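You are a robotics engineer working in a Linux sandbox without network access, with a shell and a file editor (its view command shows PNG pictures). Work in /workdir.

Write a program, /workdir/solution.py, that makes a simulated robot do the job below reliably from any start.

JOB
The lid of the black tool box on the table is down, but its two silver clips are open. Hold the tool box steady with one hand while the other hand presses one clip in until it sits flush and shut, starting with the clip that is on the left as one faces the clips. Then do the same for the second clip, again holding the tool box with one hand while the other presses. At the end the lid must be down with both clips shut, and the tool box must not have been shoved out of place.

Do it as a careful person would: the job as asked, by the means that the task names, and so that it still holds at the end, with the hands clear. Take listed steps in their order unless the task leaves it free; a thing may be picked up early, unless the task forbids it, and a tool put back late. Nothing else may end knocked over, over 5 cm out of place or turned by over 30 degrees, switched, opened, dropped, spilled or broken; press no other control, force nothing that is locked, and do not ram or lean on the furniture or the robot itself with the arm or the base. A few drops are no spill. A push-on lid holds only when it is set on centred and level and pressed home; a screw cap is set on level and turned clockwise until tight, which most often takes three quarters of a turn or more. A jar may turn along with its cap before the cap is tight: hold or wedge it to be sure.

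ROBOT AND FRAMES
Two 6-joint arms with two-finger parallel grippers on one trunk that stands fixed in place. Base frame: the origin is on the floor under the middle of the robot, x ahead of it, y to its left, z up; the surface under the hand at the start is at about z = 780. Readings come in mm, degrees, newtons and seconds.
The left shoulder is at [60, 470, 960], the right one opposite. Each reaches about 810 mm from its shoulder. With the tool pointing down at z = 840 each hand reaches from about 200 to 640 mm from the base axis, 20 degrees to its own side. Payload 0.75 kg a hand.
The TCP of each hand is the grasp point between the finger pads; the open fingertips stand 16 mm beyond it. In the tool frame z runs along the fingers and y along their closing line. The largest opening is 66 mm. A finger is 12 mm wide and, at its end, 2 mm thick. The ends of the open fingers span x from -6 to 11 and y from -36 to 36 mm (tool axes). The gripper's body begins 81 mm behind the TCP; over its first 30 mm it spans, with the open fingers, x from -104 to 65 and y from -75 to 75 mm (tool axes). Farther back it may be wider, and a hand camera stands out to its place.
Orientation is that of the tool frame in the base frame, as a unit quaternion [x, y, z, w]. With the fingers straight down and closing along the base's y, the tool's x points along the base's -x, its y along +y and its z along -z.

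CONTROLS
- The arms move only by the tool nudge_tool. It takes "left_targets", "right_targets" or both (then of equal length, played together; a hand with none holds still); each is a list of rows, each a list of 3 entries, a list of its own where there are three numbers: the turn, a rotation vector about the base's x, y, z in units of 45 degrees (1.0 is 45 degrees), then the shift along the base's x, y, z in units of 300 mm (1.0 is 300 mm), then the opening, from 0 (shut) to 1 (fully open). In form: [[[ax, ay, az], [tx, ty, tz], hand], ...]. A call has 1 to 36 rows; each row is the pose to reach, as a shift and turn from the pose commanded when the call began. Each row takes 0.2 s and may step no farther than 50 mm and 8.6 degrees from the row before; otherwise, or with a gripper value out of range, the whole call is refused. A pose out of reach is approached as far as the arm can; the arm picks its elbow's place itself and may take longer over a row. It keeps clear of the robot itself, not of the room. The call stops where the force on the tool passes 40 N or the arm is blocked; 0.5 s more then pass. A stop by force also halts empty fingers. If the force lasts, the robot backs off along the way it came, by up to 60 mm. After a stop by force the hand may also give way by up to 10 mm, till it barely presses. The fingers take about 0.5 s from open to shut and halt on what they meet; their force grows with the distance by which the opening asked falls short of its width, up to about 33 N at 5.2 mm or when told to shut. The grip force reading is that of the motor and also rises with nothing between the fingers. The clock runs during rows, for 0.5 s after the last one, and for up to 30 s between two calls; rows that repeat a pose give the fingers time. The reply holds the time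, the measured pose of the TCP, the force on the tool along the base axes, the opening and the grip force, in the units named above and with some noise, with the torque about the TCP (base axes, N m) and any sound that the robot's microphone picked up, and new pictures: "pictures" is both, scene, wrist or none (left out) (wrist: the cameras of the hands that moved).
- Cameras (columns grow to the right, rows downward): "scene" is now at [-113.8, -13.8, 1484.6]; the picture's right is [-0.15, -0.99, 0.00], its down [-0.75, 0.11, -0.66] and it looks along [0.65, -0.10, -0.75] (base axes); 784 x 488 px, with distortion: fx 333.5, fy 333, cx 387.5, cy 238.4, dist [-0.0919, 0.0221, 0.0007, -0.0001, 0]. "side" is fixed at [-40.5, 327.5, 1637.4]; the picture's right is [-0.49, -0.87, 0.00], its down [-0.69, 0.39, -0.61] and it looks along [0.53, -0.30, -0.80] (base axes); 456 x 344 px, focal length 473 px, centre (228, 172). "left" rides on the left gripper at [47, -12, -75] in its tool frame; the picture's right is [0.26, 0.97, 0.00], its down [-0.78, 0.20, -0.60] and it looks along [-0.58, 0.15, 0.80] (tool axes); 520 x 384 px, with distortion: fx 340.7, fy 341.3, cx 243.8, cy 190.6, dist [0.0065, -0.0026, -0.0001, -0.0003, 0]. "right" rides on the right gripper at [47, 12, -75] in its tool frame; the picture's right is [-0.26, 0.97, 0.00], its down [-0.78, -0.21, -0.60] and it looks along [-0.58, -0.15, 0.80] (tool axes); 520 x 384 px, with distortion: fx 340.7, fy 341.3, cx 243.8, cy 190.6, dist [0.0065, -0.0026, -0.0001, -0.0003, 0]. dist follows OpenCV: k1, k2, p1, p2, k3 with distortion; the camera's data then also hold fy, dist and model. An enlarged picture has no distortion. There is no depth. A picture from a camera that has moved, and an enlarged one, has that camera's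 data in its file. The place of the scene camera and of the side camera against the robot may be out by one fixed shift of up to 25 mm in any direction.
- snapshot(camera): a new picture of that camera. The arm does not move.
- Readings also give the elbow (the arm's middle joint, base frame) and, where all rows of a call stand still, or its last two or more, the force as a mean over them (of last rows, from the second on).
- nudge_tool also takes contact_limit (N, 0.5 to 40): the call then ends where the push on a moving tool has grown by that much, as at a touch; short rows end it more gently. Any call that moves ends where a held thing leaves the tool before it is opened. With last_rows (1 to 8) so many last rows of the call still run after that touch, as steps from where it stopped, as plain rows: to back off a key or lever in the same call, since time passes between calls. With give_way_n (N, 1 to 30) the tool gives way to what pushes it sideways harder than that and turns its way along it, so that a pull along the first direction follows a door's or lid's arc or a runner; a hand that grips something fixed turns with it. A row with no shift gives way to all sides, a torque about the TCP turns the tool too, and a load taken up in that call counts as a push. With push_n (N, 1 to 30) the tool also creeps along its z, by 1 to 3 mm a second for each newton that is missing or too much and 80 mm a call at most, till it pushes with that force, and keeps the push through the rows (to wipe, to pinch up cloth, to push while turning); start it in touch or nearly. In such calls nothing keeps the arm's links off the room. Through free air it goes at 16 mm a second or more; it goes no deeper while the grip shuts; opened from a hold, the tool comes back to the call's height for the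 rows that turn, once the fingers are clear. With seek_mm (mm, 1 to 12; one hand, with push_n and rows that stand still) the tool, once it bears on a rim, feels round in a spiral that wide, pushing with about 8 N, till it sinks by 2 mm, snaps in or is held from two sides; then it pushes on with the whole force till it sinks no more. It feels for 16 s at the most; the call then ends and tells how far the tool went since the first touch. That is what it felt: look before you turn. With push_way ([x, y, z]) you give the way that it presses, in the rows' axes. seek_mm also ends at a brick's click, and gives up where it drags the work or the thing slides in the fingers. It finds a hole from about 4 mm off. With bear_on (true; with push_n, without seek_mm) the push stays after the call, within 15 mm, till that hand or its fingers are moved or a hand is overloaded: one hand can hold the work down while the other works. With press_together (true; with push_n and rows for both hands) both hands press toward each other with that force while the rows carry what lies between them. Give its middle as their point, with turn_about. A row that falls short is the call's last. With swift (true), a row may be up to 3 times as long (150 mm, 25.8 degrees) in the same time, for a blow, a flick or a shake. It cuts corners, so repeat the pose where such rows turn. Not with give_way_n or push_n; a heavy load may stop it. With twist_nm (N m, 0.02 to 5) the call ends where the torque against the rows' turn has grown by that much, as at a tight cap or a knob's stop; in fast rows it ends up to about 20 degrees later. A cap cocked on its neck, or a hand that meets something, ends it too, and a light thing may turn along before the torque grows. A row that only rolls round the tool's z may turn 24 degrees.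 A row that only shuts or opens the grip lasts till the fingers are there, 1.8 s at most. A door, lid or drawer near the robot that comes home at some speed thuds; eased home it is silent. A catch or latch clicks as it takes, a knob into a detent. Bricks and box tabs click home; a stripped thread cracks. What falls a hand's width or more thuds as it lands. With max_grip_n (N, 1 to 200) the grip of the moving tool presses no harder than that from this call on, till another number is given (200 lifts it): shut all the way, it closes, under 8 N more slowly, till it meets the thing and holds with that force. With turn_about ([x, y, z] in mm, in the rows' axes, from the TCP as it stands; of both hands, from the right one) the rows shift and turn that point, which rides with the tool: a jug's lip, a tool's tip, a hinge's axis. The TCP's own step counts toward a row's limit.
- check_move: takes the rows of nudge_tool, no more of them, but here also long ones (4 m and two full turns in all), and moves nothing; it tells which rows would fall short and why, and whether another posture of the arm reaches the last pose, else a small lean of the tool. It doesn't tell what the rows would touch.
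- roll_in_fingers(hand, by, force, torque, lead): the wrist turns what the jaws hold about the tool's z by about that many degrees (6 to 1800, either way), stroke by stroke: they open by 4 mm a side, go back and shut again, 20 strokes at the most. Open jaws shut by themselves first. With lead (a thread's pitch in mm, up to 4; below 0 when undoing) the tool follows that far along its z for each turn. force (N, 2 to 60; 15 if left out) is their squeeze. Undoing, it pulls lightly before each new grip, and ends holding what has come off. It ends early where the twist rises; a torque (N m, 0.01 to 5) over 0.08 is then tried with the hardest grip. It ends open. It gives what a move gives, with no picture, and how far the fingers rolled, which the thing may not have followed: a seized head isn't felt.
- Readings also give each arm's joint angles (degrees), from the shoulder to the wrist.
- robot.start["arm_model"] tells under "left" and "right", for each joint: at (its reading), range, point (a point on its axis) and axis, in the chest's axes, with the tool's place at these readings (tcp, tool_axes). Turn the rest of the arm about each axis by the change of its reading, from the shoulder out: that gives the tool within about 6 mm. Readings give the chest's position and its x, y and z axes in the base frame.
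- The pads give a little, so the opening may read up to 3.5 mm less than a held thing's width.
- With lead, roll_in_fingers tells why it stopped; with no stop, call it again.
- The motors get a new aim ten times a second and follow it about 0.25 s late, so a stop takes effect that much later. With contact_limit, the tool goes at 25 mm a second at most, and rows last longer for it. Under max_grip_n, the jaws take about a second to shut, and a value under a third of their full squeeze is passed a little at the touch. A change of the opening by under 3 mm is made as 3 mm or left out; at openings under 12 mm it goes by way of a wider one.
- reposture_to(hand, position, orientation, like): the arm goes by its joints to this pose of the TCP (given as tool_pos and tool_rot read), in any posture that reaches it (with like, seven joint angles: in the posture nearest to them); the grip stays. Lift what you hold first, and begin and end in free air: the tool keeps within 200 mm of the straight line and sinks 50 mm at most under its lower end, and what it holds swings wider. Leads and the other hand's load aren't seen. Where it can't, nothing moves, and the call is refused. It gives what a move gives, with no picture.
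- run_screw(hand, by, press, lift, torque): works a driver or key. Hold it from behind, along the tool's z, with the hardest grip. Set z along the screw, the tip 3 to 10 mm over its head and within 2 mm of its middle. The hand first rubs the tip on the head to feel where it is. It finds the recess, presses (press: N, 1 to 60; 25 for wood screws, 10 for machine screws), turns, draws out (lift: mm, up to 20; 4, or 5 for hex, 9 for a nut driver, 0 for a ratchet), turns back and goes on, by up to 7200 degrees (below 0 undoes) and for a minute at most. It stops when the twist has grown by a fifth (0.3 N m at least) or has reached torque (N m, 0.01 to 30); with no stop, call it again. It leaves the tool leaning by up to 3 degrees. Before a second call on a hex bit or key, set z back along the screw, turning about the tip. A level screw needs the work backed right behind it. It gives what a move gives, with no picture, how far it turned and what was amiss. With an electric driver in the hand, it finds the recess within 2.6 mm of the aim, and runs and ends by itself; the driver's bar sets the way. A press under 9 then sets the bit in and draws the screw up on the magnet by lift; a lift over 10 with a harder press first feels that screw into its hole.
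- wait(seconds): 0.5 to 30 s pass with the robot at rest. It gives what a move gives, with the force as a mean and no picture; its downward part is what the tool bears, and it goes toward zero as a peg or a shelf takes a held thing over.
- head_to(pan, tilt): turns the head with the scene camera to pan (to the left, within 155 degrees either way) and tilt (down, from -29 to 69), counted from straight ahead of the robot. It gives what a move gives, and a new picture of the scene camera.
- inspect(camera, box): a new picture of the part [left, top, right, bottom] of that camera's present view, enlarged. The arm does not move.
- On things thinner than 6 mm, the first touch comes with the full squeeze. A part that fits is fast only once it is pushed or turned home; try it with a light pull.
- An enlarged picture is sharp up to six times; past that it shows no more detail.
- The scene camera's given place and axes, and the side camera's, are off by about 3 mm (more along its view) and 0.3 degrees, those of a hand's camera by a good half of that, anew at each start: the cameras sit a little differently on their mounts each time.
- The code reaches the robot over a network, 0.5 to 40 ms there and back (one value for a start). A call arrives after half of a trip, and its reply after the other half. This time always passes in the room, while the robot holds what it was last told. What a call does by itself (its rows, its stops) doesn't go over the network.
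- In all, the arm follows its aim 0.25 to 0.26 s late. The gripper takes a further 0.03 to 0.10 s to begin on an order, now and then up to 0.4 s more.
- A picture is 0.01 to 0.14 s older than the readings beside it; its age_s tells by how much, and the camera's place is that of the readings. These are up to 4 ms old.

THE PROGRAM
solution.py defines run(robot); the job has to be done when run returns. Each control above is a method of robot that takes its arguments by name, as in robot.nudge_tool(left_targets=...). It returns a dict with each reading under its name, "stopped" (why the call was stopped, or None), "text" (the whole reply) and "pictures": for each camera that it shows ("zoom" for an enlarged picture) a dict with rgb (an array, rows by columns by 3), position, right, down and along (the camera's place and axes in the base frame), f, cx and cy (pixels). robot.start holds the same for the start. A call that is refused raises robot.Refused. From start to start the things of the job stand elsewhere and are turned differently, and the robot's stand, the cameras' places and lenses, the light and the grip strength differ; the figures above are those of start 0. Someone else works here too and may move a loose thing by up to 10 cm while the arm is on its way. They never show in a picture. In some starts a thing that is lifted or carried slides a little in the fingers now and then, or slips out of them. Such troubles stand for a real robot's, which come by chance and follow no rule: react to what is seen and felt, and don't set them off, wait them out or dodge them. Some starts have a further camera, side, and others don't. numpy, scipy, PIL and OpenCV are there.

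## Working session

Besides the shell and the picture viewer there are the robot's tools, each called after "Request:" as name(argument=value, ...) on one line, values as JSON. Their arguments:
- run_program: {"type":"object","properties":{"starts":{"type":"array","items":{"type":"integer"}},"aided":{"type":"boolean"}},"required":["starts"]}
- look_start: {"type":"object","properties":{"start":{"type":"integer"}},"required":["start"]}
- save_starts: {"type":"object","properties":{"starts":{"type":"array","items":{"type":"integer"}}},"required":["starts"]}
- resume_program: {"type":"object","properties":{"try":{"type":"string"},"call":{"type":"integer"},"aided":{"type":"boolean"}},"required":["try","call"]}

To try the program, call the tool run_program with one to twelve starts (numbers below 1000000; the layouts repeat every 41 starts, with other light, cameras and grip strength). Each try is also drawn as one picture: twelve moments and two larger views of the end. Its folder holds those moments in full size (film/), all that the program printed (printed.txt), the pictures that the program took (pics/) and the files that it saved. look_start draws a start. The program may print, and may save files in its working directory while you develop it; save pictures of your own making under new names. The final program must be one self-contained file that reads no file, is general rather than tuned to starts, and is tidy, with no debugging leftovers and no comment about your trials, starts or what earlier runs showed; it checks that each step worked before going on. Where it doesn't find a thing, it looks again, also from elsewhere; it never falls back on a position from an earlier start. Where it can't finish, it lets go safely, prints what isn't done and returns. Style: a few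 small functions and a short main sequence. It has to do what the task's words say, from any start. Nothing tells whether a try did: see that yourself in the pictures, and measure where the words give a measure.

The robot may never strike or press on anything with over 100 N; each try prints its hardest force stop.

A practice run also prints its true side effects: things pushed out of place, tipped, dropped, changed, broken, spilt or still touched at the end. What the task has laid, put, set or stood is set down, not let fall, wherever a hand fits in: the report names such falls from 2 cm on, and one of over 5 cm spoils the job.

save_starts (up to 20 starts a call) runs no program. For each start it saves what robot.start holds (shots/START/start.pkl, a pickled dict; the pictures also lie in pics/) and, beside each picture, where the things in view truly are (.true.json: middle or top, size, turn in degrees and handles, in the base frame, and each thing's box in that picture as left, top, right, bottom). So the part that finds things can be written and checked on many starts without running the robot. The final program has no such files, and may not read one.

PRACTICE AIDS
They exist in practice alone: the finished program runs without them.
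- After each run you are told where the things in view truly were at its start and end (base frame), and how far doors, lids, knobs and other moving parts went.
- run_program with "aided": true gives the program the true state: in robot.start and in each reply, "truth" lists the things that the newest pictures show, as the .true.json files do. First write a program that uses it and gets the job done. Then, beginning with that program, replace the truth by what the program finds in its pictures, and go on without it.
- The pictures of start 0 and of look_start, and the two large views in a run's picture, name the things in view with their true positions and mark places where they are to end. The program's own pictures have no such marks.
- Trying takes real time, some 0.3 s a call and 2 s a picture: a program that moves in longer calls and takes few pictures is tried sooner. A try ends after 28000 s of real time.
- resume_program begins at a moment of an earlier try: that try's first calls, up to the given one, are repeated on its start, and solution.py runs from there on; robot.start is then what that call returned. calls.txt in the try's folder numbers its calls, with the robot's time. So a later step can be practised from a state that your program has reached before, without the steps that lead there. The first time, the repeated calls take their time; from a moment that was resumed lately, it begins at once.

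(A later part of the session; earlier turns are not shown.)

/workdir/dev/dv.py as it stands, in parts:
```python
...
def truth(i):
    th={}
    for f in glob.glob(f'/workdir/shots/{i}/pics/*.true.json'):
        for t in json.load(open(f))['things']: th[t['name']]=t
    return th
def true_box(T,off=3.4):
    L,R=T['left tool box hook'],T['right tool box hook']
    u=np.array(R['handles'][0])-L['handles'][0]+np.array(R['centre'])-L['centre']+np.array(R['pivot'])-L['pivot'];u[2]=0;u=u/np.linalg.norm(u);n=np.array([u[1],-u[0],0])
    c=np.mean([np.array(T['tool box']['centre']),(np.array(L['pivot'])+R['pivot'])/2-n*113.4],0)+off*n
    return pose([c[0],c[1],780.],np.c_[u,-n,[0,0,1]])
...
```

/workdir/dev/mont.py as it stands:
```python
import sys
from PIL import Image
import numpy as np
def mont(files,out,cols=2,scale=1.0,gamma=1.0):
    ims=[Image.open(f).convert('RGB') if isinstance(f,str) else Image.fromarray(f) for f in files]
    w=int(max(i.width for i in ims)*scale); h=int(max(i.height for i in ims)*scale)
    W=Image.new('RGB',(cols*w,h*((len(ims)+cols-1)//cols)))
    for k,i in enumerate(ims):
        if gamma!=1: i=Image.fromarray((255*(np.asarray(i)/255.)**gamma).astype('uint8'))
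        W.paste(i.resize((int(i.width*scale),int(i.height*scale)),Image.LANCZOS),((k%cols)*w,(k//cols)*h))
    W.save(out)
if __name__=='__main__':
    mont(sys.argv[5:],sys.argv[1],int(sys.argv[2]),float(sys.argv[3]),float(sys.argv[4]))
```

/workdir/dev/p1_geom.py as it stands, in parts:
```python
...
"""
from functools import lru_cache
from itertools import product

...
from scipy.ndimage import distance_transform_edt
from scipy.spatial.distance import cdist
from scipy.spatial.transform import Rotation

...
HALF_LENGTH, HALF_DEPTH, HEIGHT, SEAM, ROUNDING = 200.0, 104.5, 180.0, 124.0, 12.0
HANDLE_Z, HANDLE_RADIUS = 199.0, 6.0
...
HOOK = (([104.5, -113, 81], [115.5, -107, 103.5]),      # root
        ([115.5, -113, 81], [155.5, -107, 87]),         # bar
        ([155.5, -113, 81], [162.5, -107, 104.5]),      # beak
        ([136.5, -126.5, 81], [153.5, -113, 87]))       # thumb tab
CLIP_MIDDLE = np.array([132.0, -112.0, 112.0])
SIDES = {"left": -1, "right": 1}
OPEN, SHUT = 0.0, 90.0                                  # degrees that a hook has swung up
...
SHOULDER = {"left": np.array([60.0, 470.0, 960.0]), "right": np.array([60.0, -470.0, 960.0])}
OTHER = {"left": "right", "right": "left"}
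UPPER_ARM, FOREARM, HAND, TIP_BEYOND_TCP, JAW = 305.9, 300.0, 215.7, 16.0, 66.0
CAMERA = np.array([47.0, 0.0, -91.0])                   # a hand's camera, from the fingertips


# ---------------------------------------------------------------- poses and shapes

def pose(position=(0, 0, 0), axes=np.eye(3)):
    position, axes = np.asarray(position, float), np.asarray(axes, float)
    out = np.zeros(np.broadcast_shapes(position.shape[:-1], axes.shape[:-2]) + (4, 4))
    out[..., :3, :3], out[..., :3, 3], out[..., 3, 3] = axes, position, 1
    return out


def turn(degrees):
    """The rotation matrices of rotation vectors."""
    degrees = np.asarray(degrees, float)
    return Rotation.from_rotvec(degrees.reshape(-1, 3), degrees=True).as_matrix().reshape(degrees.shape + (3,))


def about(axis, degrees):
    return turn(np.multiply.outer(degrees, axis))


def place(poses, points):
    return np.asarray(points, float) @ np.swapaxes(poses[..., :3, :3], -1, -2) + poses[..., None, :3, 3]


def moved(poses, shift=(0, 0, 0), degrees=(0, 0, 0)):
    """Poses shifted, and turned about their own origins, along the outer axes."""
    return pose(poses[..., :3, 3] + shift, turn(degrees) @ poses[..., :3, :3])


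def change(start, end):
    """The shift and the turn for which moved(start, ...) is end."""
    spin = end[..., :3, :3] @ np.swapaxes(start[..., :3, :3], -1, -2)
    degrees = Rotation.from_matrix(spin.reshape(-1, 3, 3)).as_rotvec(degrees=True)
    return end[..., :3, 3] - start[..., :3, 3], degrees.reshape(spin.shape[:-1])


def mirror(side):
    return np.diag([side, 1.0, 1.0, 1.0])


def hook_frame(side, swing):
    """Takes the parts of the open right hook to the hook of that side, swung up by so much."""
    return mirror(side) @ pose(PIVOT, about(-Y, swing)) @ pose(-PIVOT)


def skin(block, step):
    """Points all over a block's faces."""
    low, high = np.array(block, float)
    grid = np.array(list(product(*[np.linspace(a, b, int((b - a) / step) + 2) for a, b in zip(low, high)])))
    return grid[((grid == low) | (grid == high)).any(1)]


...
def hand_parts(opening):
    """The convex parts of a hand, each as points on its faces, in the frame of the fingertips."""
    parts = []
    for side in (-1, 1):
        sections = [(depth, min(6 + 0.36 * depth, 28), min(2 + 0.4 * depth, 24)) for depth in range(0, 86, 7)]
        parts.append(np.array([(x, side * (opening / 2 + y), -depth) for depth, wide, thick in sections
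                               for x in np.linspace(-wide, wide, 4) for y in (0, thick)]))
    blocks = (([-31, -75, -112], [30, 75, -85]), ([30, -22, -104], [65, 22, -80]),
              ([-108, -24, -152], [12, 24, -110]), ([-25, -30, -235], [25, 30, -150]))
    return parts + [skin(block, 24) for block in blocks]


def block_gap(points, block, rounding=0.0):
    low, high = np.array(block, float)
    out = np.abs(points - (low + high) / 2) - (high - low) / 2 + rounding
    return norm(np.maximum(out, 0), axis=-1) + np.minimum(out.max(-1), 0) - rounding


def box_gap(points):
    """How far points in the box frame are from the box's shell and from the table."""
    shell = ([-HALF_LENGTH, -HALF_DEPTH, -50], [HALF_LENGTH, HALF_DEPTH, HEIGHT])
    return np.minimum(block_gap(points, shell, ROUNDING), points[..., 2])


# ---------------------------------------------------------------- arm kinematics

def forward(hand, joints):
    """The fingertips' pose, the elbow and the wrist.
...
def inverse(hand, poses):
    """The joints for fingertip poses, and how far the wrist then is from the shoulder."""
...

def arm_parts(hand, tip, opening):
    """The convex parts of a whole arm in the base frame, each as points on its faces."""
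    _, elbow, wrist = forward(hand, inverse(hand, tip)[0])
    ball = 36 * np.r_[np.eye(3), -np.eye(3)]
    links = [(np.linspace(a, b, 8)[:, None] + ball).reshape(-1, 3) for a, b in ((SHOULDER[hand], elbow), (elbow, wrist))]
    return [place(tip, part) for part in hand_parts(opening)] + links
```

View /workdir/pics/m.png

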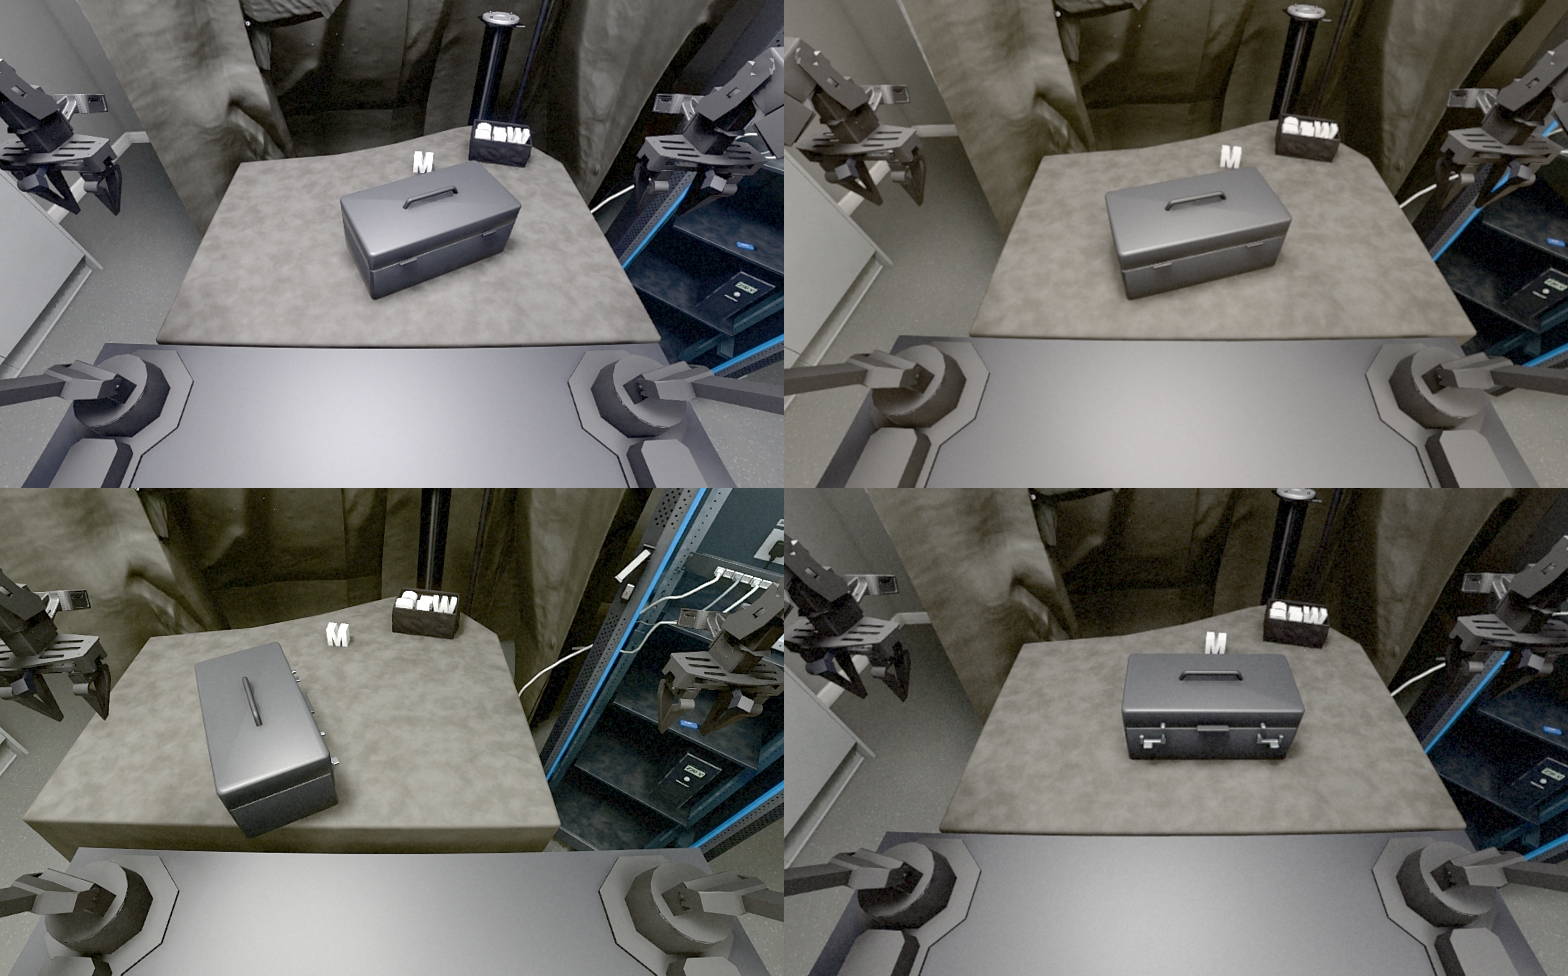

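```bash
cd /workdir/dev; python3 - <<'E'
s=open('p1_geom.py').read()
a=s.index('def box_gap'); b=s.index('# ---------------------------------------------------------------- arm kinematics')
s=s[:a]+'''def box_gap(points):
    """How far points in the box frame are from the box, the table and low things that may stand around."""
    shell = block_gap(points, ([-HALF_LENGTH, -HALF_DEPTH, -50], [HALF_LENGTH, HALF_DEPTH, HEIGHT]), ROUNDING)
    handle = block_gap(points, ([-70, -HANDLE_RADIUS, 0], [70, HANDLE_RADIUS, HANDLE_Z + HANDLE_RADIUS]))
    return np.minimum.reduce([shell, handle, points[..., 2] - np.clip(shell - 50, 0, 50)])


'''+s[b:]
a=s.index('def arm_parts')
s=s[:a]+'''def arm_parts(hand, tips, opening):
    """The convex parts of a whole arm in the base frame, each as points on its faces."""
    _, elbow, wrist = forward(hand, inverse(hand, tips)[0])
    ball = 34 * np.r_[np.eye(3), -np.eye(3)]
    links = [(np.linspace(start, end, 8, axis=-2)[..., None, :] + ball).reshape(elbow.shape[:-1] + (48, 3))
             for start, end in ((SHOULDER[hand], elbow), (elbow, wrist))]
    return [place(tips, part) for part in hand_parts(opening)] + links


def arm_points(hand, tips, opening):
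    return np.concatenate(arm_parts(hand, tips, opening), -2)
'''
s=s.replace('''CAMERA = np.array([47.0, 0.0, -91.0])                   # a hand's camera, from the fingertips
''','''CAMERA = np.array([47.0, 0.0, -91.0])                   # a hand's camera, from the fingertips
FINGER_END, FINGER_TAPER = np.array([6.0, 2.0]), np.array([0.36, 0.4])      # half width and thickness
JOINT_RANGE = np.array([[-90, -80, 0, -160, 22, -160], [90, 75, 145, 160, 115, 160]])
REACH = 592.0                                           # from shoulder to wrist, a little short of straight
PLATFORM = ([-400, -650, 0], [190, 650, 840])
''')
s=s.replace('''        sections = [(depth, min(6 + 0.36 * depth, 28), min(2 + 0.4 * depth, 24)) for depth in range(0, 86, 7)]''','''        sections = [(depth, *np.minimum(FINGER_END + FINGER_TAPER * depth, (28, 24))) for depth in range(0, 86, 12)]''')
s=s.replace('for x in np.linspace(-wide, wide, 4) for y in (0, thick)]))','for x in (-wide, 0, wide) for y in (0, thick)]))')
s=s.replace('from scipy.spatial.distance import cdist\n','from scipy.spatial import cKDTree\n')
open('p1_geom.py','w').write(s)
E
cat > p3_plan.py <<'E'

# ---------------------------------------------------------------- planning

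@lru_cache
def attitudes(most_lean, step):
    """Ways to hold a hand with its fingers at most so far from straight down."""
    angles = [(heading, 180 - lean, spin) for lean in range(0, most_lean + 1, step) for spin in range(0, 360, 20)
              for heading in np.linspace(0, 360, 1 + int(360 / step * np.sin(np.radians(lean))), endpoint=False)]
    return Rotation.from_euler("ZYZ", angles, degrees=True).as_matrix()


def strain(hand, tips, reach_limit=REACH):
    """How awkward poses are for an arm; infinite where it can't take them."""
    joints, reach = inverse(hand, tips)
    spare = np.minimum(joints - JOINT_RANGE[0], JOINT_RANGE[1] - joints).min(-1)
    cost = 0.4 * np.maximum(reach - 520, 0) + np.maximum(15 - spare, 0) + 0.03 * np.abs(joints[..., [3, 5]]).sum(-1)
    return np.where((spare > 0) & (reach < reach_limit), cost, np.inf)


def room(hand, tips, opening, box):
    """The gap that an arm keeps from the box, table and platform, even if the hand leans a little off its reading."""
    points = arm_points(hand, tips, opening)
    gap = np.minimum(box_gap(place(inv(box), points)), block_gap(points, PLATFORM))
    return (gap - 0.08 * np.minimum(norm(points - tips[..., None, :3, 3], axis=-1), 200)).min(-1)


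def shortfall(value, least, wanted):
    """A cost: nothing from `wanted` up, infinite under `least`."""
    return np.where(value < least, np.inf, np.maximum(wanted - value, 0))


def cheapest(costs, count):
    order = np.argsort(costs)[:count]
    return order[np.isfinite(costs[order])]


def under_tab(axes):
    """The corners of that much of the shut fingers as gets under a hook's tab, and the fingertips' y for it."""
    corners = np.array(list(product((-1, 1), (-1, 1))))
    ends = np.c_[corners * FINGER_END, np.zeros(4)] @ np.swapaxes(axes, -1, -2)
    slopes = np.c_[corners * FINGER_TAPER, -np.ones(4)] @ np.swapaxes(axes, -1, -2)
    tip_y = -HALF_DEPTH - 5 - ends[..., 1].max(-1)
    run = (tip_y[..., None] + ends[..., 1] - HOOK[-1][0][1]) / np.maximum(-slopes[..., 1], 1e-3)
    return np.concatenate([ends, ends + run[..., None] * slopes], -2), tip_y


def stroke(axes, side, swings):
    """Fingertip poses in the box frame that come in under a hook's tab and carry it through these swings."""
    corners, tip_y = under_tab(axes)
    places = []
    for swing in swings:
        frame = hook_frame(side, swing)
        heights = corners @ frame[:3, 2]
        weights = np.exp((heights - heights.max(-1, keepdims=True)) / 3)
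        touch = (corners * weights[..., None]).sum(-2) / weights.sum(-1, keepdims=True)
        touch += np.multiply.outer(heights.max(-1) - touch @ frame[:3, 2], frame[:3, 2])
        places.append((place(frame, [TAB_UNDERSIDE])[0] - touch) * (1, 0, 1) + np.multiply.outer(tip_y, Y))
    below = places[0] - 11 * hook_frame(side, swings[0])[:3, 2]
    return pose(np.stack([below - 30 * Y, below] + places, -2), axes[..., None, :, :])


@lru_cache
def stroke_options(side):
    """The strokes in which the hook rides near the fingertips, each with a cost for how far from them."""
    axes = attitudes(84, 6)
    ride = norm(under_tab(axes)[0], axis=-1).max(-1)
    return stroke(axes[ride < 60], side, (OPEN, 45, SHUT)), 0.5 * ride[ride < 60]


def plan_view(hand, box, side, entry, reach_limit):
    """A pose not far from the stroke's entry with the clip in sight between the open fingers, and its cost."""
    random = np.random.default_rng(0)
    count = 600
    turns = random.normal(size=(count, 3)) * random.uniform(0, 14, (count, 1))
    distance = random.uniform(150, 220, count)
    axes = turn(turns) @ entry[:3, :3]
    sight = about(-Y, random.uniform(24, 46, count))[..., 2]
    clip = place(box @ mirror(side), [CLIP_MIDDLE])[0]
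    tips = pose(clip - (axes @ (CAMERA + distance[:, None] * sight)[..., None])[..., 0], axes)
    squarely = np.degrees(np.arcsin((axes @ sight[..., None])[..., 0] @ box[:3, 1]))
    twist = np.abs(inverse(hand, tips)[0] - inverse(hand, entry)[0]).max(-1)
    cost = (strain(hand, tips, reach_limit) + 0.4 * norm(turns, axis=1) + 0.04 * distance + shortfall(-twist, -50, -25)
            + 0.7 * shortfall(squarely, 18, 45) + 1.5 * shortfall(room(hand, tips, JAW, box), 20, 35))
    return tips[cost.argmin()], cost.min()


def plan_holds(hand, box):
    """Poses with the fingertips on the lid, the best first, and their costs."""
    spots = np.array([(x, y, HEIGHT) for x, y in product(range(-150, 151, 50), (-52, 0, 52)) if y or abs(x) > 100])
    axes = attitudes(45, 15)[::2]
    tips = pose(place(box, spots)[:, None], axes).reshape(-1, 4, 4)
    cost = np.add.outer(0.03 * np.abs(spots[:, 0]), 0.5 * np.degrees(np.arccos(-axes[:, 2, 2]))).ravel()
    cost += np.maximum(strain(hand, tips, REACH - 15), strain(hand, moved(tips, HOVER * Z), REACH - 15))
    order = cheapest(cost, 1500)[::3]
    order = order[room(hand, moved(tips[order], 15 * Z), 0, box) > 12]
    return tips[order], cost[order]


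def plan_clip(box, side, reach_limit=REACH):
    """Which hand presses that clip, how, from where it looks, and where the other one holds; None if out of reach."""
    strokes, ride = stroke_options(side)
    plans = []
    for hand in SHOULDER:
        cost = ride + strain(hand, box @ strokes, reach_limit).max(-1)
        order = cheapest(cost, 900)
        cost = cost[order] + 3 * shortfall(room(hand, box @ strokes[order], 0, box)[:, 1:].min(-1), 0, 4)
        best = cheapest(cost, 60)[::6]
        holds, hold_cost = plan_holds(OTHER[hand], box) if len(best) else ([], [])
        for tips, stroke_cost in zip(box @ strokes[order[best]], cost[best]) if len(holds) else ():
            view, view_cost = plan_view(hand, box, side, tips[0], reach_limit)
            taken = cKDTree(np.concatenate([*arm_points(hand, tips, 0), arm_points(hand, view, JAW)]))
            apart = taken.query(arm_points(OTHER[hand], holds, 0), distance_upper_bound=110)[0].min(-1)
            total = stroke_cost + 0.5 * view_cost + hold_cost + 0.5 * shortfall(apart, 55, 110)
            plans.append(Plan(total.min(), hand, *(inv(box) @ [tips[0], view, holds[total.argmin()]])))
    return min((plan for plan in plans if np.isfinite(plan.cost)), key=lambda plan: plan.cost, default=None)
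E
python3 - <<'E'
s=open('/workdir/dev/p1_geom.py').read()
s=s.replace("CLIP_MIDDLE = ","TAB_UNDERSIDE = np.array([145.0, -120.0, 81.0])\nCLIP_MIDDLE = ")
s=s.replace("from functools import lru_cache\n","from collections import namedtuple\nfrom functools import lru_cache\n")
s=s.replace("PLATFORM = ([-400, -650, 0], [190, 650, 840])\n","PLATFORM = ([-400, -650, 0], [190, 650, 840])\nHOVER = 55.0\n\nPlan = namedtuple(\"Plan\", \"cost presser entry view hold\")                  # poses in the box frame\n")
open('/workdir/dev/p1_geom.py','w').write(s)
E
cat > t3.py <<'E'
from dv import *
print(len(stroke_options(1)[0]),len(np.concatenate(hand_parts(0))))
for i in range(31):
    B=true_box(truth(i)); s=f'{i:2d} '; t=time.time()
    for sg in(-1,1):
        p=plan_clip(B,sg)
        if p is None: s+=' | None'+' '*70; continue
        q,r=inverse(p.presser,B@p.entry)
        s+=f' | {p.presser[0]} c{p.cost:3.0f} z{np.round(p.entry[:3,2],2)} r{r:3.0f} ride{norm(under_tab(p.entry[:3,:3])[0],axis=-1).max():3.0f} v{norm(change(p.entry,p.view)[1]):3.0f} h{p.hold[:2,3].round()} {np.degrees(np.arccos(-p.hold[2,2])):2.0f}'
    print(s,round(time.time()-t,1))
E
python3 t3.py
```

```text
1490 348
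 0  | None                                                                       | None                                                                       1.0
 1  | None                                                                       | None                                                                       1.6
 2  | None                                                                       | None                                                                       1.0
 3  | None                                                                       | None                                                                       0.0
 4  | None                                                                       | None                                                                       1.6
 5  | None                                                                       | None                                                                       0.9
 6  | None                                                                       | None                                                                       0.7
 7  | None                                                                       | None                                                                       1.2
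 8  | None                                                                       | None                                                                       0.0
 9  | None                                                                       | None                                                                       0.0
10  | None                                                                       | None                                                                       0.4
11  | None                                                                       | None                                                                       0.1
12  | None                                                                       | None                                                                       1.4
13  | None                                                                       | None                                                                       0.9
14  | None                                                                       | None                                                                       0.0
15  | None                                                                       | None                                                                       1.3
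16  | None                                                                       | None                                                                       1.2
17  | None                                                                       | None                                                                       1.6
18  | None                                                                       | None                                                                       1.2
19  | None                                                                       | None                                                                       1.6
20  | None                                                                       | None                                                                       1.2
21  | None                                                                       | None                                                                       1.0
22  | None                                                                       | None                                                                       1.4
23  | None                                                                       | None                                                                       0.7
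24  | None                                                                       | None                                                                       0.8
25  | None                                                                       | None                                                                       0.8
26  | None                                                                       | None                                                                       0.4
27  | None                                                                       | None                                                                       0.0
28  | None                                                                       | None                                                                       1.1
29  | None                                                                       | None                                                                       1.7
30  | None                                                                       | None                                                                       0.6
```

```bash
cd /workdir/dev; cat > t4.py <<'E'
from dv import *
box=true_box(truth(19)); side=-1; hand='left'
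strokes, ride = stroke_options(side)
cost = ride + strain(hand, box @ strokes).max(-1); order=cheapest(cost,900); print(len(order))
r=room(hand, box @ strokes[order], 0, box); print(r[:10], (r[:,1:].min(-1)>0).sum())
print(strokes[order[0]][:,:3,3],strokes[order[0]][0,:3,:3]*10)
h,c=plan_holds('right',box); print(len(h),c[:5])
v,c=plan_view(hand,box,side,box@strokes[order[0]][0],REACH); print(c)
E
python3 t4.py
```

```text
900
[[-106.  -106.   -95.   -64.4  -23.5]
 [ -85.7  -85.7  -74.7  -41.7   -1.3]
 [ -95.3  -95.3  -84.3  -54.1  -11.9]
 [-106.4 -106.4  -95.4  -65.   -23.1]
 [ -95.8  -95.8  -84.8  -54.7  -11.7]
 [ -75.   -75.   -64.   -32.2    4.5]
 [ -95.9  -95.9  -84.9  -50.7  -13.4]
 [ -95.8  -95.8  -84.8  -50.5  -13.1]
 [ -84.2  -84.2  -73.2  -43.1    0.5]
 [-106.7 -106.7  -95.7  -65.5  -22.6]] 0
[[-142.9 -140.8   54. ]
 [-142.9 -110.8   54. ]
 [-142.9 -110.8   65. ]
 [-148.5 -110.8   95.6]
 [-134.4 -110.8  136.6]] [[-3.1  9.3  2.1]
 [ 1.7 -1.6  9.7]
 [ 9.3  3.4 -1. ]]
126 [10.  10.9 11.9 12.1 12.4]
22.906453812735045
```

```bash
cd /workdir/dev; python3 - <<'E'
s=open('p3_plan.py').read()
s=s.replace('''    return stroke(axes[ride < 60], side, (OPEN, 45, SHUT)), 0.5 * ride[ride < 60]
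''','''    strokes, ride = stroke(axes[ride < 60], side, (OPEN, 45, SHUT)), ride[ride < 60]
    clear = box_gap(place(strokes[:, 1], np.concatenate(hand_parts(0)))).min(-1) > 4
    return strokes[clear], 0.5 * ride[clear]
''')
open('p3_plan.py','w').write(s)
E
python3 t3.py
```

```text
0 348
 0  | None                                                                       | None                                                                       0.1
 1  | None                                                                       | None                                                                       0.0
 2  | None                                                                       | None                                                                       0.0
 3  | None                                                                       | None                                                                       0.0
 4  | None                                                                       | None                                                                       0.0
 5  | None                                                                       | None                                                                       0.0
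 6  | None                                                                       | None                                                                       0.0
 7  | None                                                                       | None                                                                       0.0
 8  | None                                                                       | None                                                                       0.0
 9  | None                                                                       | None                                                                       0.0
10  | None                                                                       | None                                                                       0.0
11  | None                                                                       | None                                                                       0.0
12  | None                                                                       | None                                                                       0.0
13  | None                                                                       | None                                                                       0.0
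14  | None                                                                       | None                                                                       0.0
15  | None                                                                       | None                                                                       0.0
16  | None                                                                       | None                                                                       0.0
17  | None                                                                       | None                                                                       0.0
18  | None                                                                       | None                                                                       0.0
19  | None                                                                       | None                                                                       0.0
20  | None                                                                       | None                                                                       0.0
21  | None                                                                       | None                                                                       0.0
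22  | None                                                                       | None                                                                       0.0
23  | None                                                                       | None                                                                       0.0
24  | None                                                                       | None                                                                       0.0
25  | None                                                                       | None                                                                       0.0
26  | None                                                                       | None                                                                       0.0
27  | None                                                                       | None                                                                       0.0
28  | None                                                                       | None                                                                       0.0
29  | None                                                                       | None                                                                       0.0
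30  | None                                                                       | None                                                                       0.0
```

```bash
cd /workdir/dev; cat > t4.py <<'E'
from dv import *
axes = attitudes(84, 6)
ride = norm(under_tab(axes)[0], axis=-1).max(-1)
S=stroke(axes[ride < 60], 1, (OPEN, 45, SHUT)); ride=ride[ride<60]
H=np.concatenate(hand_parts(0))
g=box_gap(place(S[:,1],H)); o=np.argsort(-g.min(1))
for k in o[:300:20]: print(g[k].min().round(1),H[g[k].argmin()],place(S[k,1],H)[g[k].argmin()],S[k,1,:3,2]*10,S[k,1,:3,0]*10,S[k,1,:3,3],ride[k].round())
E
python3 t4.py
```

```text
-11.4 [ 65. -22. -80.] [ 174.3 -216.6   38.6] [ 0.3  6.7 -7.4] [-0.3 -7.4 -6.7] [ 156.2 -114.    22.6] 53.0
-21.0 [ 30.  75. -85.] [ 183.4 -224.6   29. ] [-0.8  7.4 -6.7] [ 9.9 -0.1 -1.3] [ 154.8 -110.9   30.9] 44.0
-23.4 [ 30. -75. -85.] [ 111.4 -222.2   26.6] [ 1.3  8.  -5.9] [-9.9  0.6 -1.4] [ 146.1 -111.    40.6] 39.0
-25.7 [ 65. -22. -80.] [ 157.5 -217.    24.3] [ 2.1  8.4 -5. ] [-1.2 -4.9 -8.7] [ 160.5 -112.9   40.6] 37.0
-26.7 [ 30.  75. -85.] [  77.5 -207.5   23.3] [ 2.3  7.1 -6.7] [ 4.5 -6.9 -5.7] [ 148.1 -114.    19.3] 52.0
-28.0 [ 30.  75. -85.] [ 116.  -226.5   22. ] [-0.8  8.1 -5.9] [ 6.8 -3.9 -6.2] [ 143.4 -112.7   29.6] 43.0
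-29.1 [ 65.   0. -80.] [ 159.9 -208.2   20.9] [-3.1  8.1 -5. ] [ 1.8 -4.7 -8.7] [ 123.8 -113.    37.2] 42.0
-29.9 [-108.   24. -110.] [ 109.2 -265.6   20.1] [-0.8  7.4 -6.7] [5.9 5.8 5.7] [ 144.6 -113.7   19.5] 52.0
-30.8 [-31. -75. -85.] [ 168.4 -227.7   19.2] [-1.8  7.2 -6.7] [-9.2  1.2  3.7] [ 150.4 -111.6   22.1] 50.0
-31.5 [ 30. -75. -85.] [ 204.6 -209.8   18.5] [-2.1  8.4 -5. ] [-5.3 -5.3 -6.6] [ 141.4 -112.9   37.7] 35.0
-32.2 [ 30.  75. -85.] [ 164.1 -226.7   17.8] [-1.8  7.9 -5.9] [ 9.1 -0.9 -4. ] [ 149.6 -111.3   32.5] 41.0
-32.8 [ 30. -75. -85.] [ 145.3 -228.2   17.2] [ 0.3  8.1 -5.9] [-8.8 -2.7 -4. ] [ 137.5 -112.1   31.9] 41.0
-33.7 [ 30.  75. -85.] [ 149.5 -228.    16.3] [ 2.3  7.8 -5.9] [ 9.2 -3.8 -1.4] [ 166.4 -112.8   30.4] 47.0
-34.2 [ 65. -22. -80.] [ 144.6 -213.4   15.8] [ 4.   7.7 -5. ] [-2.3 -4.4 -8.7] [ 172.4 -113.1   32.1] 49.0
-35.0 [ 30.  75. -85.] [ 182.6 -217.7   15. ] [-4.   7.7 -5. ] [ 8.8  1.8 -4.3] [ 140.  -111.8   41.7] 45.0
```

```bash
cd /workdir/dev; python3 - <<'E'
s=open('p1_geom.py').read()
s=s.replace('''are from the box, the table and low things that may stand around."""''','''are from the box and from a layer of air on the table."""''')
s=s.replace("points[..., 2] - np.clip(shell - 50, 0, 50)","points[..., 2] - 8")
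open('p1_geom.py','w').write(s)
s=open('p3_plan.py').read()
s=s.replace("tip_y = -HALF_DEPTH - 5 - ends","tip_y = HOOK[-1][0][1] + 13 - ends")
open('p3_plan.py','w').write(s)
E
python3 t4.py; python3 t3.py
```

```text
9.0 [ 6. -2.  0.] [ 130.6 -113.5   39.6] [-2.8  7.6 -5.9] [8.9 4.4 1.4] [ 126.  -117.1   37.1] 39.0
9.0 [ 6. -2.  0.] [ 140.9 -113.5   48.8] [-1.   8.6 -5. ] [8.3 3.5 4.3] [ 137.1 -116.4   44.7] 28.0
9.0 [-6. -2.  0.] [ 143.5 -113.5   43.4] [ 0.3  8.1 -5.9] [ 6.3 -4.7 -6.2] [ 145.7 -117.    38.6] 33.0
9.0 [6. 2. 0.] [ 142.7 -113.5   47.6] [ 1.3  8.  -5.9] [-2.5  6.   7.6] [ 142.3 -117.2   42.5] 29.0
9.0 [6. 2. 0.] [ 143.7 -113.5   40.2] [-3.7  7.2 -5.9] [3.6 7.  6.2] [ 139.8 -117.7   37.5] 35.0
9.0 [ 6. -2.  0.] [ 141.5 -113.5   47.9] [-1.8  7.9 -5.9] [ 9.8  1.2 -1.4] [ 135.5 -115.4   47.2] 32.0
9.0 [ 6. -2.  0.] [ 140.6 -113.5   34.8] [-5.7  6.5 -5. ] [ 7.4  1.4 -6.6] [ 135.5 -115.8   37.6] 52.0
9.0 [-6.  2.  0.] [ 158.2 -113.5   41.4] [ 1.3  7.3 -6.7] [-1.2 -6.6 -7.4] [ 159.4 -117.8   36.9] 38.0
9.0 [ 6. -2.  0.] [ 135.  -113.5   30. ] [ 0.3  6.7 -7.4] [9.9 0.9 1.2] [ 129.4 -115.5   28. ] 46.0
9.0 [6. 2. 0.] [ 154.9 -113.5   48.9] [ 2.1  8.4 -5. ] [-9.4  3.2  1.5] [ 159.9 -116.3   46.3] 30.0
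9.0 [-6.  2.  0.] [ 147.4 -113.5   53.1] [ 0.8  9.1 -4.1] [-6.7 -2.6 -7. ] [ 144.9 -115.7   47.7] 25.0
9.0 [6. 2. 0.] [ 152.  -113.5   50.6] [ 1.   8.6 -5. ] [-9.7  2.   1.5] [ 157.3 -115.7   48. ] 28.0
9.0 [6. 2. 0.] [ 156.7 -113.5   24.4] [ 3.3  6.7 -6.7] [-6.3  6.8  3.7] [ 159.1 -118.2   20.9] 52.0
9.0 [ 6. -2.  0.] [ 164.5 -113.5   35.6] [ 2.3  7.1 -6.7] [2.1 6.4 7.4] [ 165.2 -117.9   31.2] 45.0
9.0 [-6. -2.  0.] [ 148.3 -113.5   51.8] [ 0.   8.7 -5. ] [ 9.8 -0.9 -1.5] [ 153.9 -115.    49.1] 26.0
618 348
 0  | l c 59 z[-0.4  0.8 -0.5] r527 ride 33 v  0 h[50. 52.] 30 | l c 42 z[ 0.1  0.9 -0.5] r342 ride 26 v  0 h[50. 52.] 30 2.3
 1  | r c 40 z[ 0.1  0.9 -0.5] r454 ride 28 v  0 h[-150.   52.] 15 | r c 42 z[ 0.4  0.8 -0.4] r352 ride 30 v  1 h[-150.  -52.] 15 3.3
 2  | l c 38 z[-0.3  0.8 -0.5] r508 ride 31 v  1 h[150.  52.]  0 | l c 32 z[ 0.1  0.9 -0.5] r318 ride 26 v  0 h[150.  52.]  0 2.3
 3  | None                                                                       | None                                                                       0.0
 4  | l c 53 z[-0.4  0.8 -0.5] r292 ride 32 v  1 h[150. -52.] 30 | l c 52 z[ 0.   0.9 -0.5] r399 ride 26 v  1 h[150.  -0.] 45 2.9
 5  | l c 38 z[-0.3  0.8 -0.4] r505 ride 28 v  1 h[150.  52.]  0 | l c 28 z[ 0.1  0.9 -0.5] r339 ride 26 v  0 h[150.  52.]  0 2.3
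 6  | r c 39 z[-0.1  0.9 -0.5] r388 ride 26 v  0 h[ 0. 52.] 30 | r c 86 z[ 0.4  0.8 -0.5] r572 ride 33 v  7 h[ 0. 52.] 30 1.3
 7  | r c 47 z[-0.1  0.9 -0.5] r253 ride 26 v  2 h[-150.   52.] 30 | r c 42 z[ 0.   0.9 -0.5] r498 ride 26 v  1 h[-150.   52.] 30 2.1
 8  | None                                                                       | None                                                                       0.0
 9  | None                                                                       | None                                                                       0.0
10  | r c 29 z[ 0.3  0.8 -0.5] r507 ride 31 v  1 h[ 0. 52.]  0 | None                                                                       1.3
11  | r c 69 z[ 0.3  0.7 -0.7] r556 ride 46 v  1 h[150.  52.]  0 | None                                                                       0.8
12  | l c 31 z[ 0.3  0.8 -0.5] r357 ride 28 v  1 h[150.  52.]  0 | None                                                                       1.4
13  | l c 27 z[ 0.   0.9 -0.5] r495 ride 26 v  1 h[150.  52.]  0 | l c 33 z[ 0.3  0.9 -0.4] r364 ride 26 v  1 h[150.  52.]  0 2.4
14  | None                                                                       | None                                                                       0.0
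15  | l c 51 z[-0.1  0.9 -0.5] r487 ride 26 v  0 h[150. -52.] 30 | r c 62 z[ 0.1  0.9 -0.5] r374 ride 26 v  0 h[-150.  -52.] 45 2.8
16  | r c 51 z[-0.5  0.7 -0.5] r330 ride 40 v  1 h[-150.   52.]  0 | r c 28 z[-0.1  0.9 -0.5] r387 ride 26 v  0 h[-150.   52.]  0 1.4
17  | l c 36 z[-0.3  0.8 -0.4] r374 ride 28 v  1 h[150.   0.]  0 | l c 44 z[-0.1  0.8 -0.6] r485 ride 30 v  6 h[100.  52.] 15 3.1
18  | l c 56 z[-0.1  0.9 -0.5] r388 ride 26 v  0 h[150. -52.] 45 | r c 49 z[ 0.1  0.9 -0.5] r439 ride 26 v  0 h[-100.  -52.] 45 2.3
19  | l c 32 z[-0.1  0.9 -0.5] r447 ride 26 v  1 h[150. -52.]  0 | r c 44 z[ 0.1  0.9 -0.5] r292 ride 26 v  0 h[-150.  -52.] 30 3.4
20  | l c 67 z[-0.1  0.9 -0.5] r374 ride 26 v  0 h[150. -52.] 45 | r c 50 z[ 0.   0.9 -0.5] r487 ride 26 v  1 h[-150.  -52.] 45 2.9
21  | l c 24 z[ 0.1  0.9 -0.5] r468 ride 26 v  0 h[100.  52.]  0 | l c 33 z[ 0.4  0.8 -0.4] r351 ride 30 v  1 h[100.  52.]  0 1.8
22  | l c 27 z[ 0.   0.9 -0.5] r349 ride 26 v  1 h[150. -52.]  0 | None                                                                       2.5
23  | None                                                                       | l c 29 z[ 0.1  0.9 -0.5] r501 ride 26 v  0 h[ 0. 52.] 15 1.2
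24  | r c 34 z[-0.1  0.9 -0.5] r340 ride 26 v  0 h[-150.   52.] 15 | r c 50 z[ 0.4  0.8 -0.5] r520 ride 33 v  0 h[-150.   52.] 15 2.1
25  | r c 29 z[-0.3  0.8 -0.5] r393 ride 28 v  1 h[-100.   52.]  0 | r c 37 z[ 0.2  0.9 -0.4] r507 ride 25 v  3 h[-100.   52.]  0 2.3
26  | r c 29 z[ 0.3  0.8 -0.5] r505 ride 31 v  1 h[-50.  52.]  0 | None                                                                       1.2
27  | r c103 z[ 0.4  0.6 -0.7] r572 ride 51 v 12 h[100.  52.] 15 | None                                                                       0.1
28  | l c 44 z[ 0.2  0.8 -0.5] r440 ride 29 v  0 h[150.  52.] 30 | l c 49 z[-0.3  0.8 -0.4] r367 ride 28 v  1 h[150.  52.] 30 2.2
29  | None                                                                       | r c 28 z[ 0.1  0.9 -0.5] r305 ride 26 v  0 h[-150.  -52.]  0 1.8
30  | None                                                                       | l c 48 z[ 0.1  0.9 -0.5] r502 ride 26 v  1 h[50. 52.] 45 1.2
```

```bash
cd /workdir/dev; python3 - <<'E'
s=open('p3_plan.py').read()
a=s.index('def under_tab'); b=s.index('def plan_view')
s=s[:a]+'''def drop_to_clear(axes, tips, frame, margin):
    """How far shut fingers must go from `tips`, against a hook's swing, to lie wholly under the hook."""
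    underside = np.concatenate([skin((np.add(low, (-margin, -margin, 0)), (high[0] + margin, high[1], low[2])), 4)
                                for low, high in HOOK[1:]])
    faces = np.array([(0, 0, 1)] + [(s, 0, FINGER_TAPER[0]) for s in (-1, 1)] + [(0, s, FINGER_TAPER[1]) for s in (-1, 1)])
    faces = axes @ faces.T
    slope = (frame[:3, 2] @ faces)[..., None, :] + 1e-9
    crossing = (np.r_[0, np.repeat(FINGER_END, 2)] - (place(frame, underside) - tips[..., None, :]) @ faces) / slope
    enter, leave = np.where(slope < 0, crossing, -1e3).max(-1), np.where(slope > 0, crossing, 1e3).min(-1)
    return np.where(enter <= leave, leave, -10).max(-1)


def stroke(axes, side, swings):
    """Fingertip poses in the box frame that come in under a hook's tab and carry it through these swings."""
    inward = np.multiply.outer(np.abs(axes[..., 1, :2]) @ FINGER_END, Y)
    places = []
    for swing, margin in [(swings[0], 4)] + [(swing, 0) for swing in swings]:
        frame = hook_frame(side, swing)
        tips = place(frame, [TAB_UNDERSIDE])[0] - inward
        places.append(tips - np.multiply.outer(drop_to_clear(axes, tips, frame, margin) + margin, frame[:3, 2]))
    return pose(np.stack([places[0] - 25 * Y] + places, -2), axes[..., None, :, :])


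@lru_cache
def stroke_options(side):
    """The strokes that keep off the box, each with a cost for how far up the fingers the hook rides."""
    axes = attitudes(84, 6)
    strokes = stroke(axes[axes[:, 1, 2] > 0], side, (OPEN, 45, SHUT))
    strokes = strokes[strokes[:, 1, 2, 3] > 18]
    strokes = strokes[box_gap(place(strokes[:, 1], np.concatenate(hand_parts(0)))).min(-1) > 4]
    return strokes, 0.6 * (TAB_UNDERSIDE[2] - strokes[:, 1, 2, 3])


'''+s[b:]
open('p3_plan.py','w').write(s)
s=open('p1_geom.py').read()
s=s.replace("TAB_UNDERSIDE = np.array([145.0, -120.0, 81.0])","TAB_UNDERSIDE = np.array([144.0, -113.0, 81.0])")
open('p1_geom.py','w').write(s)
s=open('t3.py').read()
s=s.replace("ride{norm(under_tab(p.entry[:3,:3])[0],axis=-1).max():3.0f}","z0{p.entry[2,3]:3.0f}")
open('t3.py','w').write(s)
E
python3 t3.py
```

```text
945 348
 0  | l c 60 z[-0.5  0.7 -0.5] r502 z0 48 v 15 h[50. 52.] 30 | l c 45 z[ 0.2  0.8 -0.5] r363 z0 53 v  0 h[50. 52.] 30 3.1
 1  | r c 44 z[ 0.1  0.8 -0.6] r479 z0 47 v  1 h[-150.   52.] 15 | r c 39 z[ 0.5  0.7 -0.5] r388 z0 52 v  0 h[-150.  -52.] 15 4.0
 2  | l c 41 z[-0.4  0.8 -0.4] r482 z0 52 v  1 h[150.  52.]  0 | l c 36 z[ 0.2  0.8 -0.5] r340 z0 53 v  0 h[150.  52.]  0 2.7
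 3  | None                                                                       | l c 79 z[-0.8  0.4 -0.5] r552 z0 44 v  2 h[-100.   52.] 15 0.5
 4  | l c 51 z[-0.5  0.7 -0.5] r316 z0 52 v  0 h[150. -52.] 30 | r c 57 z[-0.2  0.8 -0.5] r531 z0 53 v  1 h[-50. -52.] 30 3.9
 5  | l c 40 z[-0.3  0.8 -0.4] r501 z0 52 v  1 h[150.  52.]  0 | l c 30 z[ 0.5  0.7 -0.5] r424 z0 52 v  0 h[150.  52.]  0 2.7
 6  | r c 42 z[-0.2  0.8 -0.5] r408 z0 53 v  0 h[ 0. 52.] 30 | r c 77 z[ 0.6  0.7 -0.4] r533 z0 49 v  0 h[ 0. 52.] 30 2.1
 7  | r c 48 z[-0.5  0.7 -0.5] r340 z0 52 v  0 h[-150.   52.] 30 | r c 48 z[ 0.2  0.8 -0.5] r450 z0 53 v  0 h[-150.   52.] 30 2.5
 8  | r c 55 z[ 0.8  0.4 -0.4] r534 z0 55 v  8 h[ 0. 52.]  0 | None                                                                       0.6
 9  | None                                                                       | l c 85 z[-0.8  0.4 -0.5] r564 z0 44 v  2 h[-50.  52.] 15 0.3
10  | r c 30 z[ 0.3  0.8 -0.5] r506 z0 52 v  8 h[ 0. 52.]  0 | None                                                                       1.5
11  | r c 42 z[ 0.8  0.5 -0.4] r468 z0 51 v 11 h[150.  52.]  0 | None                                                                       1.2
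12  | l c 31 z[ 0.6  0.7 -0.5] r421 z0 50 v  0 h[150.  52.]  0 | l c 44 z[ 0.6  0.7 -0.4] r351 z0 51 v  1 h[150.  52.]  0 2.3
13  | l c 32 z[ 0.   0.9 -0.5] r492 z0 50 v  1 h[150.  52.]  0 | l c 31 z[ 0.5  0.7 -0.5] r416 z0 52 v  0 h[150.  52.]  0 3.0
14  | r c 65 z[ 0.8  0.4 -0.4] r532 z0 55 v  8 h[150.  52.] 15 | None                                                                       0.5
15  | l c 55 z[-0.1  0.9 -0.5] r489 z0 52 v  0 h[150. -52.] 30 | r c 65 z[ 0.5  0.7 -0.5] r459 z0 52 v  0 h[-150.  -52.] 45 3.4
16  | r c 37 z[-0.6  0.7 -0.4] r346 z0 51 v  0 h[-150.   52.]  0 | r c 31 z[-0.2  0.8 -0.5] r405 z0 53 v  0 h[-150.   52.]  0 2.2
17  | l c 31 z[-0.5  0.7 -0.5] r416 z0 52 v  0 h[150.   0.]  0 | l c 49 z[ 0.   0.9 -0.5] r473 z0 51 v  2 h[100.  52.] 15 3.5
18  | l c 64 z[-0.2  0.8 -0.5] r410 z0 53 v  0 h[150. -52.] 45 | r c 52 z[ 0.2  0.8 -0.5] r461 z0 53 v  0 h[-100.  -52.] 45 2.8
19  | l c 35 z[-0.2  0.8 -0.5] r470 z0 53 v  0 h[150. -52.]  0 | r c 47 z[ 0.2  0.8 -0.5] r315 z0 53 v  0 h[-150.  -52.] 30 3.9
20  | l c 69 z[-0.5  0.7 -0.5] r458 z0 52 v  0 h[150. -52.] 45 | r c 55 z[ 0.   0.9 -0.5] r483 z0 51 v  1 h[-150.  -52.] 45 3.2
21  | l c 28 z[ 0.2  0.8 -0.5] r488 z0 53 v  0 h[100.  52.]  0 | l c 32 z[ 0.5  0.7 -0.5] r389 z0 52 v  0 h[150.  52.]  0 3.0
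22  | l c 31 z[-0.2  0.8 -0.5] r387 z0 53 v  0 h[150. -52.]  0 | r c 69 z[ 0.5  0.6 -0.6] r440 z0 46 v 13 h[-150.  -52.] 15 3.4
23  | None                                                                       | l c 34 z[ 0.1  0.9 -0.5] r499 z0 52 v  0 h[ 0. 52.] 15 1.5
24  | r c 38 z[-0.2  0.8 -0.5] r362 z0 53 v  0 h[-150.   52.] 15 | r c 49 z[ 0.5  0.8 -0.4] r500 z0 52 v  0 h[-150.   52.] 15 2.3
25  | r c 30 z[-0.5  0.7 -0.5] r438 z0 52 v  0 h[-150.   52.]  0 | r c 40 z[ 0.1  0.9 -0.3] r504 z0 57 v  1 h[-100.   52.]  0 2.8
26  | r c 29 z[ 0.3  0.8 -0.5] r503 z0 52 v  8 h[-50.  52.]  0 | None                                                                       1.4
27  | r c 50 z[ 0.7  0.5 -0.6] r513 z0 39 v  3 h[100.  52.] 15 | None                                                                       1.0
28  | l c 46 z[ 0.2  0.8 -0.5] r449 z0 53 v  0 h[150.  52.] 30 | l c 48 z[-0.5  0.7 -0.5] r412 z0 51 v  0 h[150.  52.] 30 3.4
29  | l c 70 z[-0.5  0.7 -0.6] r495 z0 45 v 21 h[150. -52.] 15 | r c 32 z[ 0.5  0.7 -0.5] r393 z0 52 v  0 h[-150.  -52.]  0 2.2
30  | None                                                                       | l c 52 z[ 0.1  0.9 -0.5] r498 z0 52 v  1 h[50. 52.] 45 1.4
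```

```bash
cd /workdir/dev; cat > t5.py <<'E'
from dv import *
for i,sg in ((3,-1),(8,1),(9,-1),(10,1),(11,1),(14,1),(23,-1),(26,1),(27,1),(30,-1)):
    B=true_box(truth(i)); S,c=stroke_options(sg)
    print(i,np.round(B[:2,3]),round(np.degrees(np.arctan2(B[1,0],B[0,0]))),'corner x',place(B,list(product((-200,200),(-104,104),(0,))))[:,0].min().round())
    for h in SHOULDER:
        s=''
        for a in range(-50,51,10):
            b=moved(B,(0,0,0),a*Z)
            r=inverse(h,b@S)[1].max(-1); ok=np.isfinite(strain(h,b@S,900).max(-1))
            o=np.argsort(np.where(ok,r,1e4))[:60]
            g=room(h,b@S[o],0,b)[:,1:].min(-1)>0
            s+=f' {a}:{r[o][g].min() if g.any() else 0:4.0f}'
        print('   ',h[0],s)
E
python3 t5.py
```

```text
3 [456. -43.] 106 corner x 301.0
    l  -50:   0 -40:   0 -30:   0 -20:   0 -10:   0 0:   0 10:   0 20: 798 30: 760 40: 718 50: 674
    r  -50: 396 -40: 462 -30: 528 -20: 677 -10: 729 0: 776 10:   0 20:   0 30:   0 40:   0 50:   0
8 [411. 152.] 72 corner x 251.0
    l  -50:   0 -40:   0 -30:   0 -20:   0 -10:   0 0:   0 10:   0 20: 550 30: 491 40: 430 50: 366
    r  -50: 687 -40: 735 -30: 781 -20: 824 -10: 863 0:   0 10:   0 20:   0 30:   0 40:   0 50:   0
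9 [ 496. -119.] 114 corner x 321.0
    l  -50:   0 -40:   0 -30:   0 -20:   0 -10:   0 0:   0 10: 884 20: 845 30: 803 40: 758 50: 711
    r  -50: 484 -40: 549 -30: 689 -20: 737 -10:   0 0:   0 10:   0 20:   0 30:   0 40:   0 50:   0
10 [448. 284.] 25 corner x 223.0
    l  -50: 544 -40: 578 -30:   0 -20:   0 -10:   0 0:   0 10:   0 20:   0 30:   0 40:   0 50:   0
    r  -50: 601 -40: 637 -30: 676 -20: 721 -10: 768 0: 817 10: 865 20: 912 30: 955 40: 996 50:1031
11 [392.   9.] 69 corner x 224.0
    l  -50:   0 -40:   0 -30:   0 -20:   0 -10:   0 0: 760 10: 711 20: 565 30: 501 40: 435 50: 368
    r  -50: 520 -40: 567 -30: 671 -20: 711 -10:   0 0:   0 10:   0 20:   0 30:   0 40:   0 50:   0
14 [464.  30.] 71 corner x 300.0
    l  -50:   0 -40:   0 -30:   0 -20:   0 -10:   0 0:   0 10: 764 20: 714 30: 558 40: 492 50: 426
    r  -50: 661 -40: 707 -30: 749 -20: 789 -10:   0 0:   0 10:   0 20:   0 30:   0 40:   0 50:   0
23 [430. -51.] 144 corner x 207.0
    l  -50:   0 -40:   0 -30:   0 -20: 788 -10: 750 0: 708 10: 664 20: 556 30: 509 40: 466 50: 432
    r  -50: 692 -40: 740 -30:   0 -20:   0 -10:   0 0:   0 10:   0 20:   0 30:   0 40:   0 50:   0
26 [493. 230.] 26 corner x 267.0
    l  -50:   0 -40:   0 -30:   0 -20:   0 -10:   0 0:   0 10:   0 20:   0 30:   0 40:   0 50:   0
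    r  -50: 566 -40: 633 -30: 676 -20: 722 -10: 771 0: 819 10: 866 20: 911 30: 953 40: 991 50:1024
27 [417.  -6.] 71 corner x 254.0
    l  -50:   0 -40:   0 -30:   0 -20:   0 -10:   0 0: 780 10: 731 20: 681 30: 516 40: 450 50: 384
    r  -50: 545 -40: 675 -30: 693 -20: 732 -10:   0 0:   0 10:   0 20:   0 30:   0 40:   0 50:   0
30 [457.  53.] 144 corner x 234.0
    l  -50:   0 -40:   0 -30:   0 -20:   0 -10: 723 0: 686 10: 662 20: 540 30: 493 40: 446 50: 410
    r  -50: 752 -40: 805 -30: 853 -20:   0 -10:   0 0:   0 10:   0 20:   0 30:   0 40:   0 50:   0
```

```bash
cd /workdir/dev; cat > t5.py <<'E'
from dv import *
def ok(b,sg,lim):
    S,c=stroke_options(sg)
    for h in SHOULDER:
        o=cheapest(strain(h,b@S,lim).max(-1),200)
        if len(o) and (room(h,b@S[o],0,b)[:,1:].min(-1)>0).any(): return h
for i,sg in ((3,-1),(8,1),(9,-1),(10,1),(11,1),(14,1),(23,-1),(26,1),(27,1),(30,-1)):
    B=true_box(truth(i)); s=f'{i}: '
    for sh in (0,20,42,80):
      for sgn in(-1,1):
        f=None
        for a in range(0,61,3):
            for d in range(0,360,45) if sh else (0,):
                b=moved(B,sh*about(Z,d)[:,0],sgn*a*Z)
                h=ok(b,sg,585)
                if h: f=f'{sgn*a}@{d}{h[0]}'; break
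            if f: break
        s+=f' {str(f):9s}'
      s+=' |'
    print(s,flush=True)
E
time python3 t5.py
```

```text
3:  -24@0r    60@0l     | -21@135r  54@135l   | -18@180r  51@135l   | -12@180r  42@135l   |
8:  None      18@0l     | -57@225r  12@180l   | -54@225r  9@180l    | 0@180l    0@180l    |
9:  -36@0r    None      | -33@180r  None      | -30@180r  60@135l   | -24@180r  51@135l   |
10:  -42@0l    None      | -33@135l  None      | -27@135l  None      | -12@135l  57@180l   |
11:  -39@0r    21@0l     | -36@180r  18@90l    | -30@180r  12@180l   | -21@225r  6@180l    |
14:  -57@0r    30@0l     | -51@225r  27@90l    | -48@180r  21@180l   | -39@225r  15@180l   |
23:  -57@0r    18@0l     | -54@180r  12@135l   | -51@180r  9@135l    | 0@135l    0@135l    |
26:  -48@0r    None      | -42@225r  None      | -36@225r  None      | -24@225r  None      |
27:  -45@0r    21@0l     | -39@180r  18@135l   | -36@180r  15@135l   | -27@180r  9@180l    |
30:  None      12@0l     | None      9@135l    | -60@180r  3@135l    | 0@135l    0@135l    |
real	0m24.348s
user	0m24.270s
sys	0m0.268s
```

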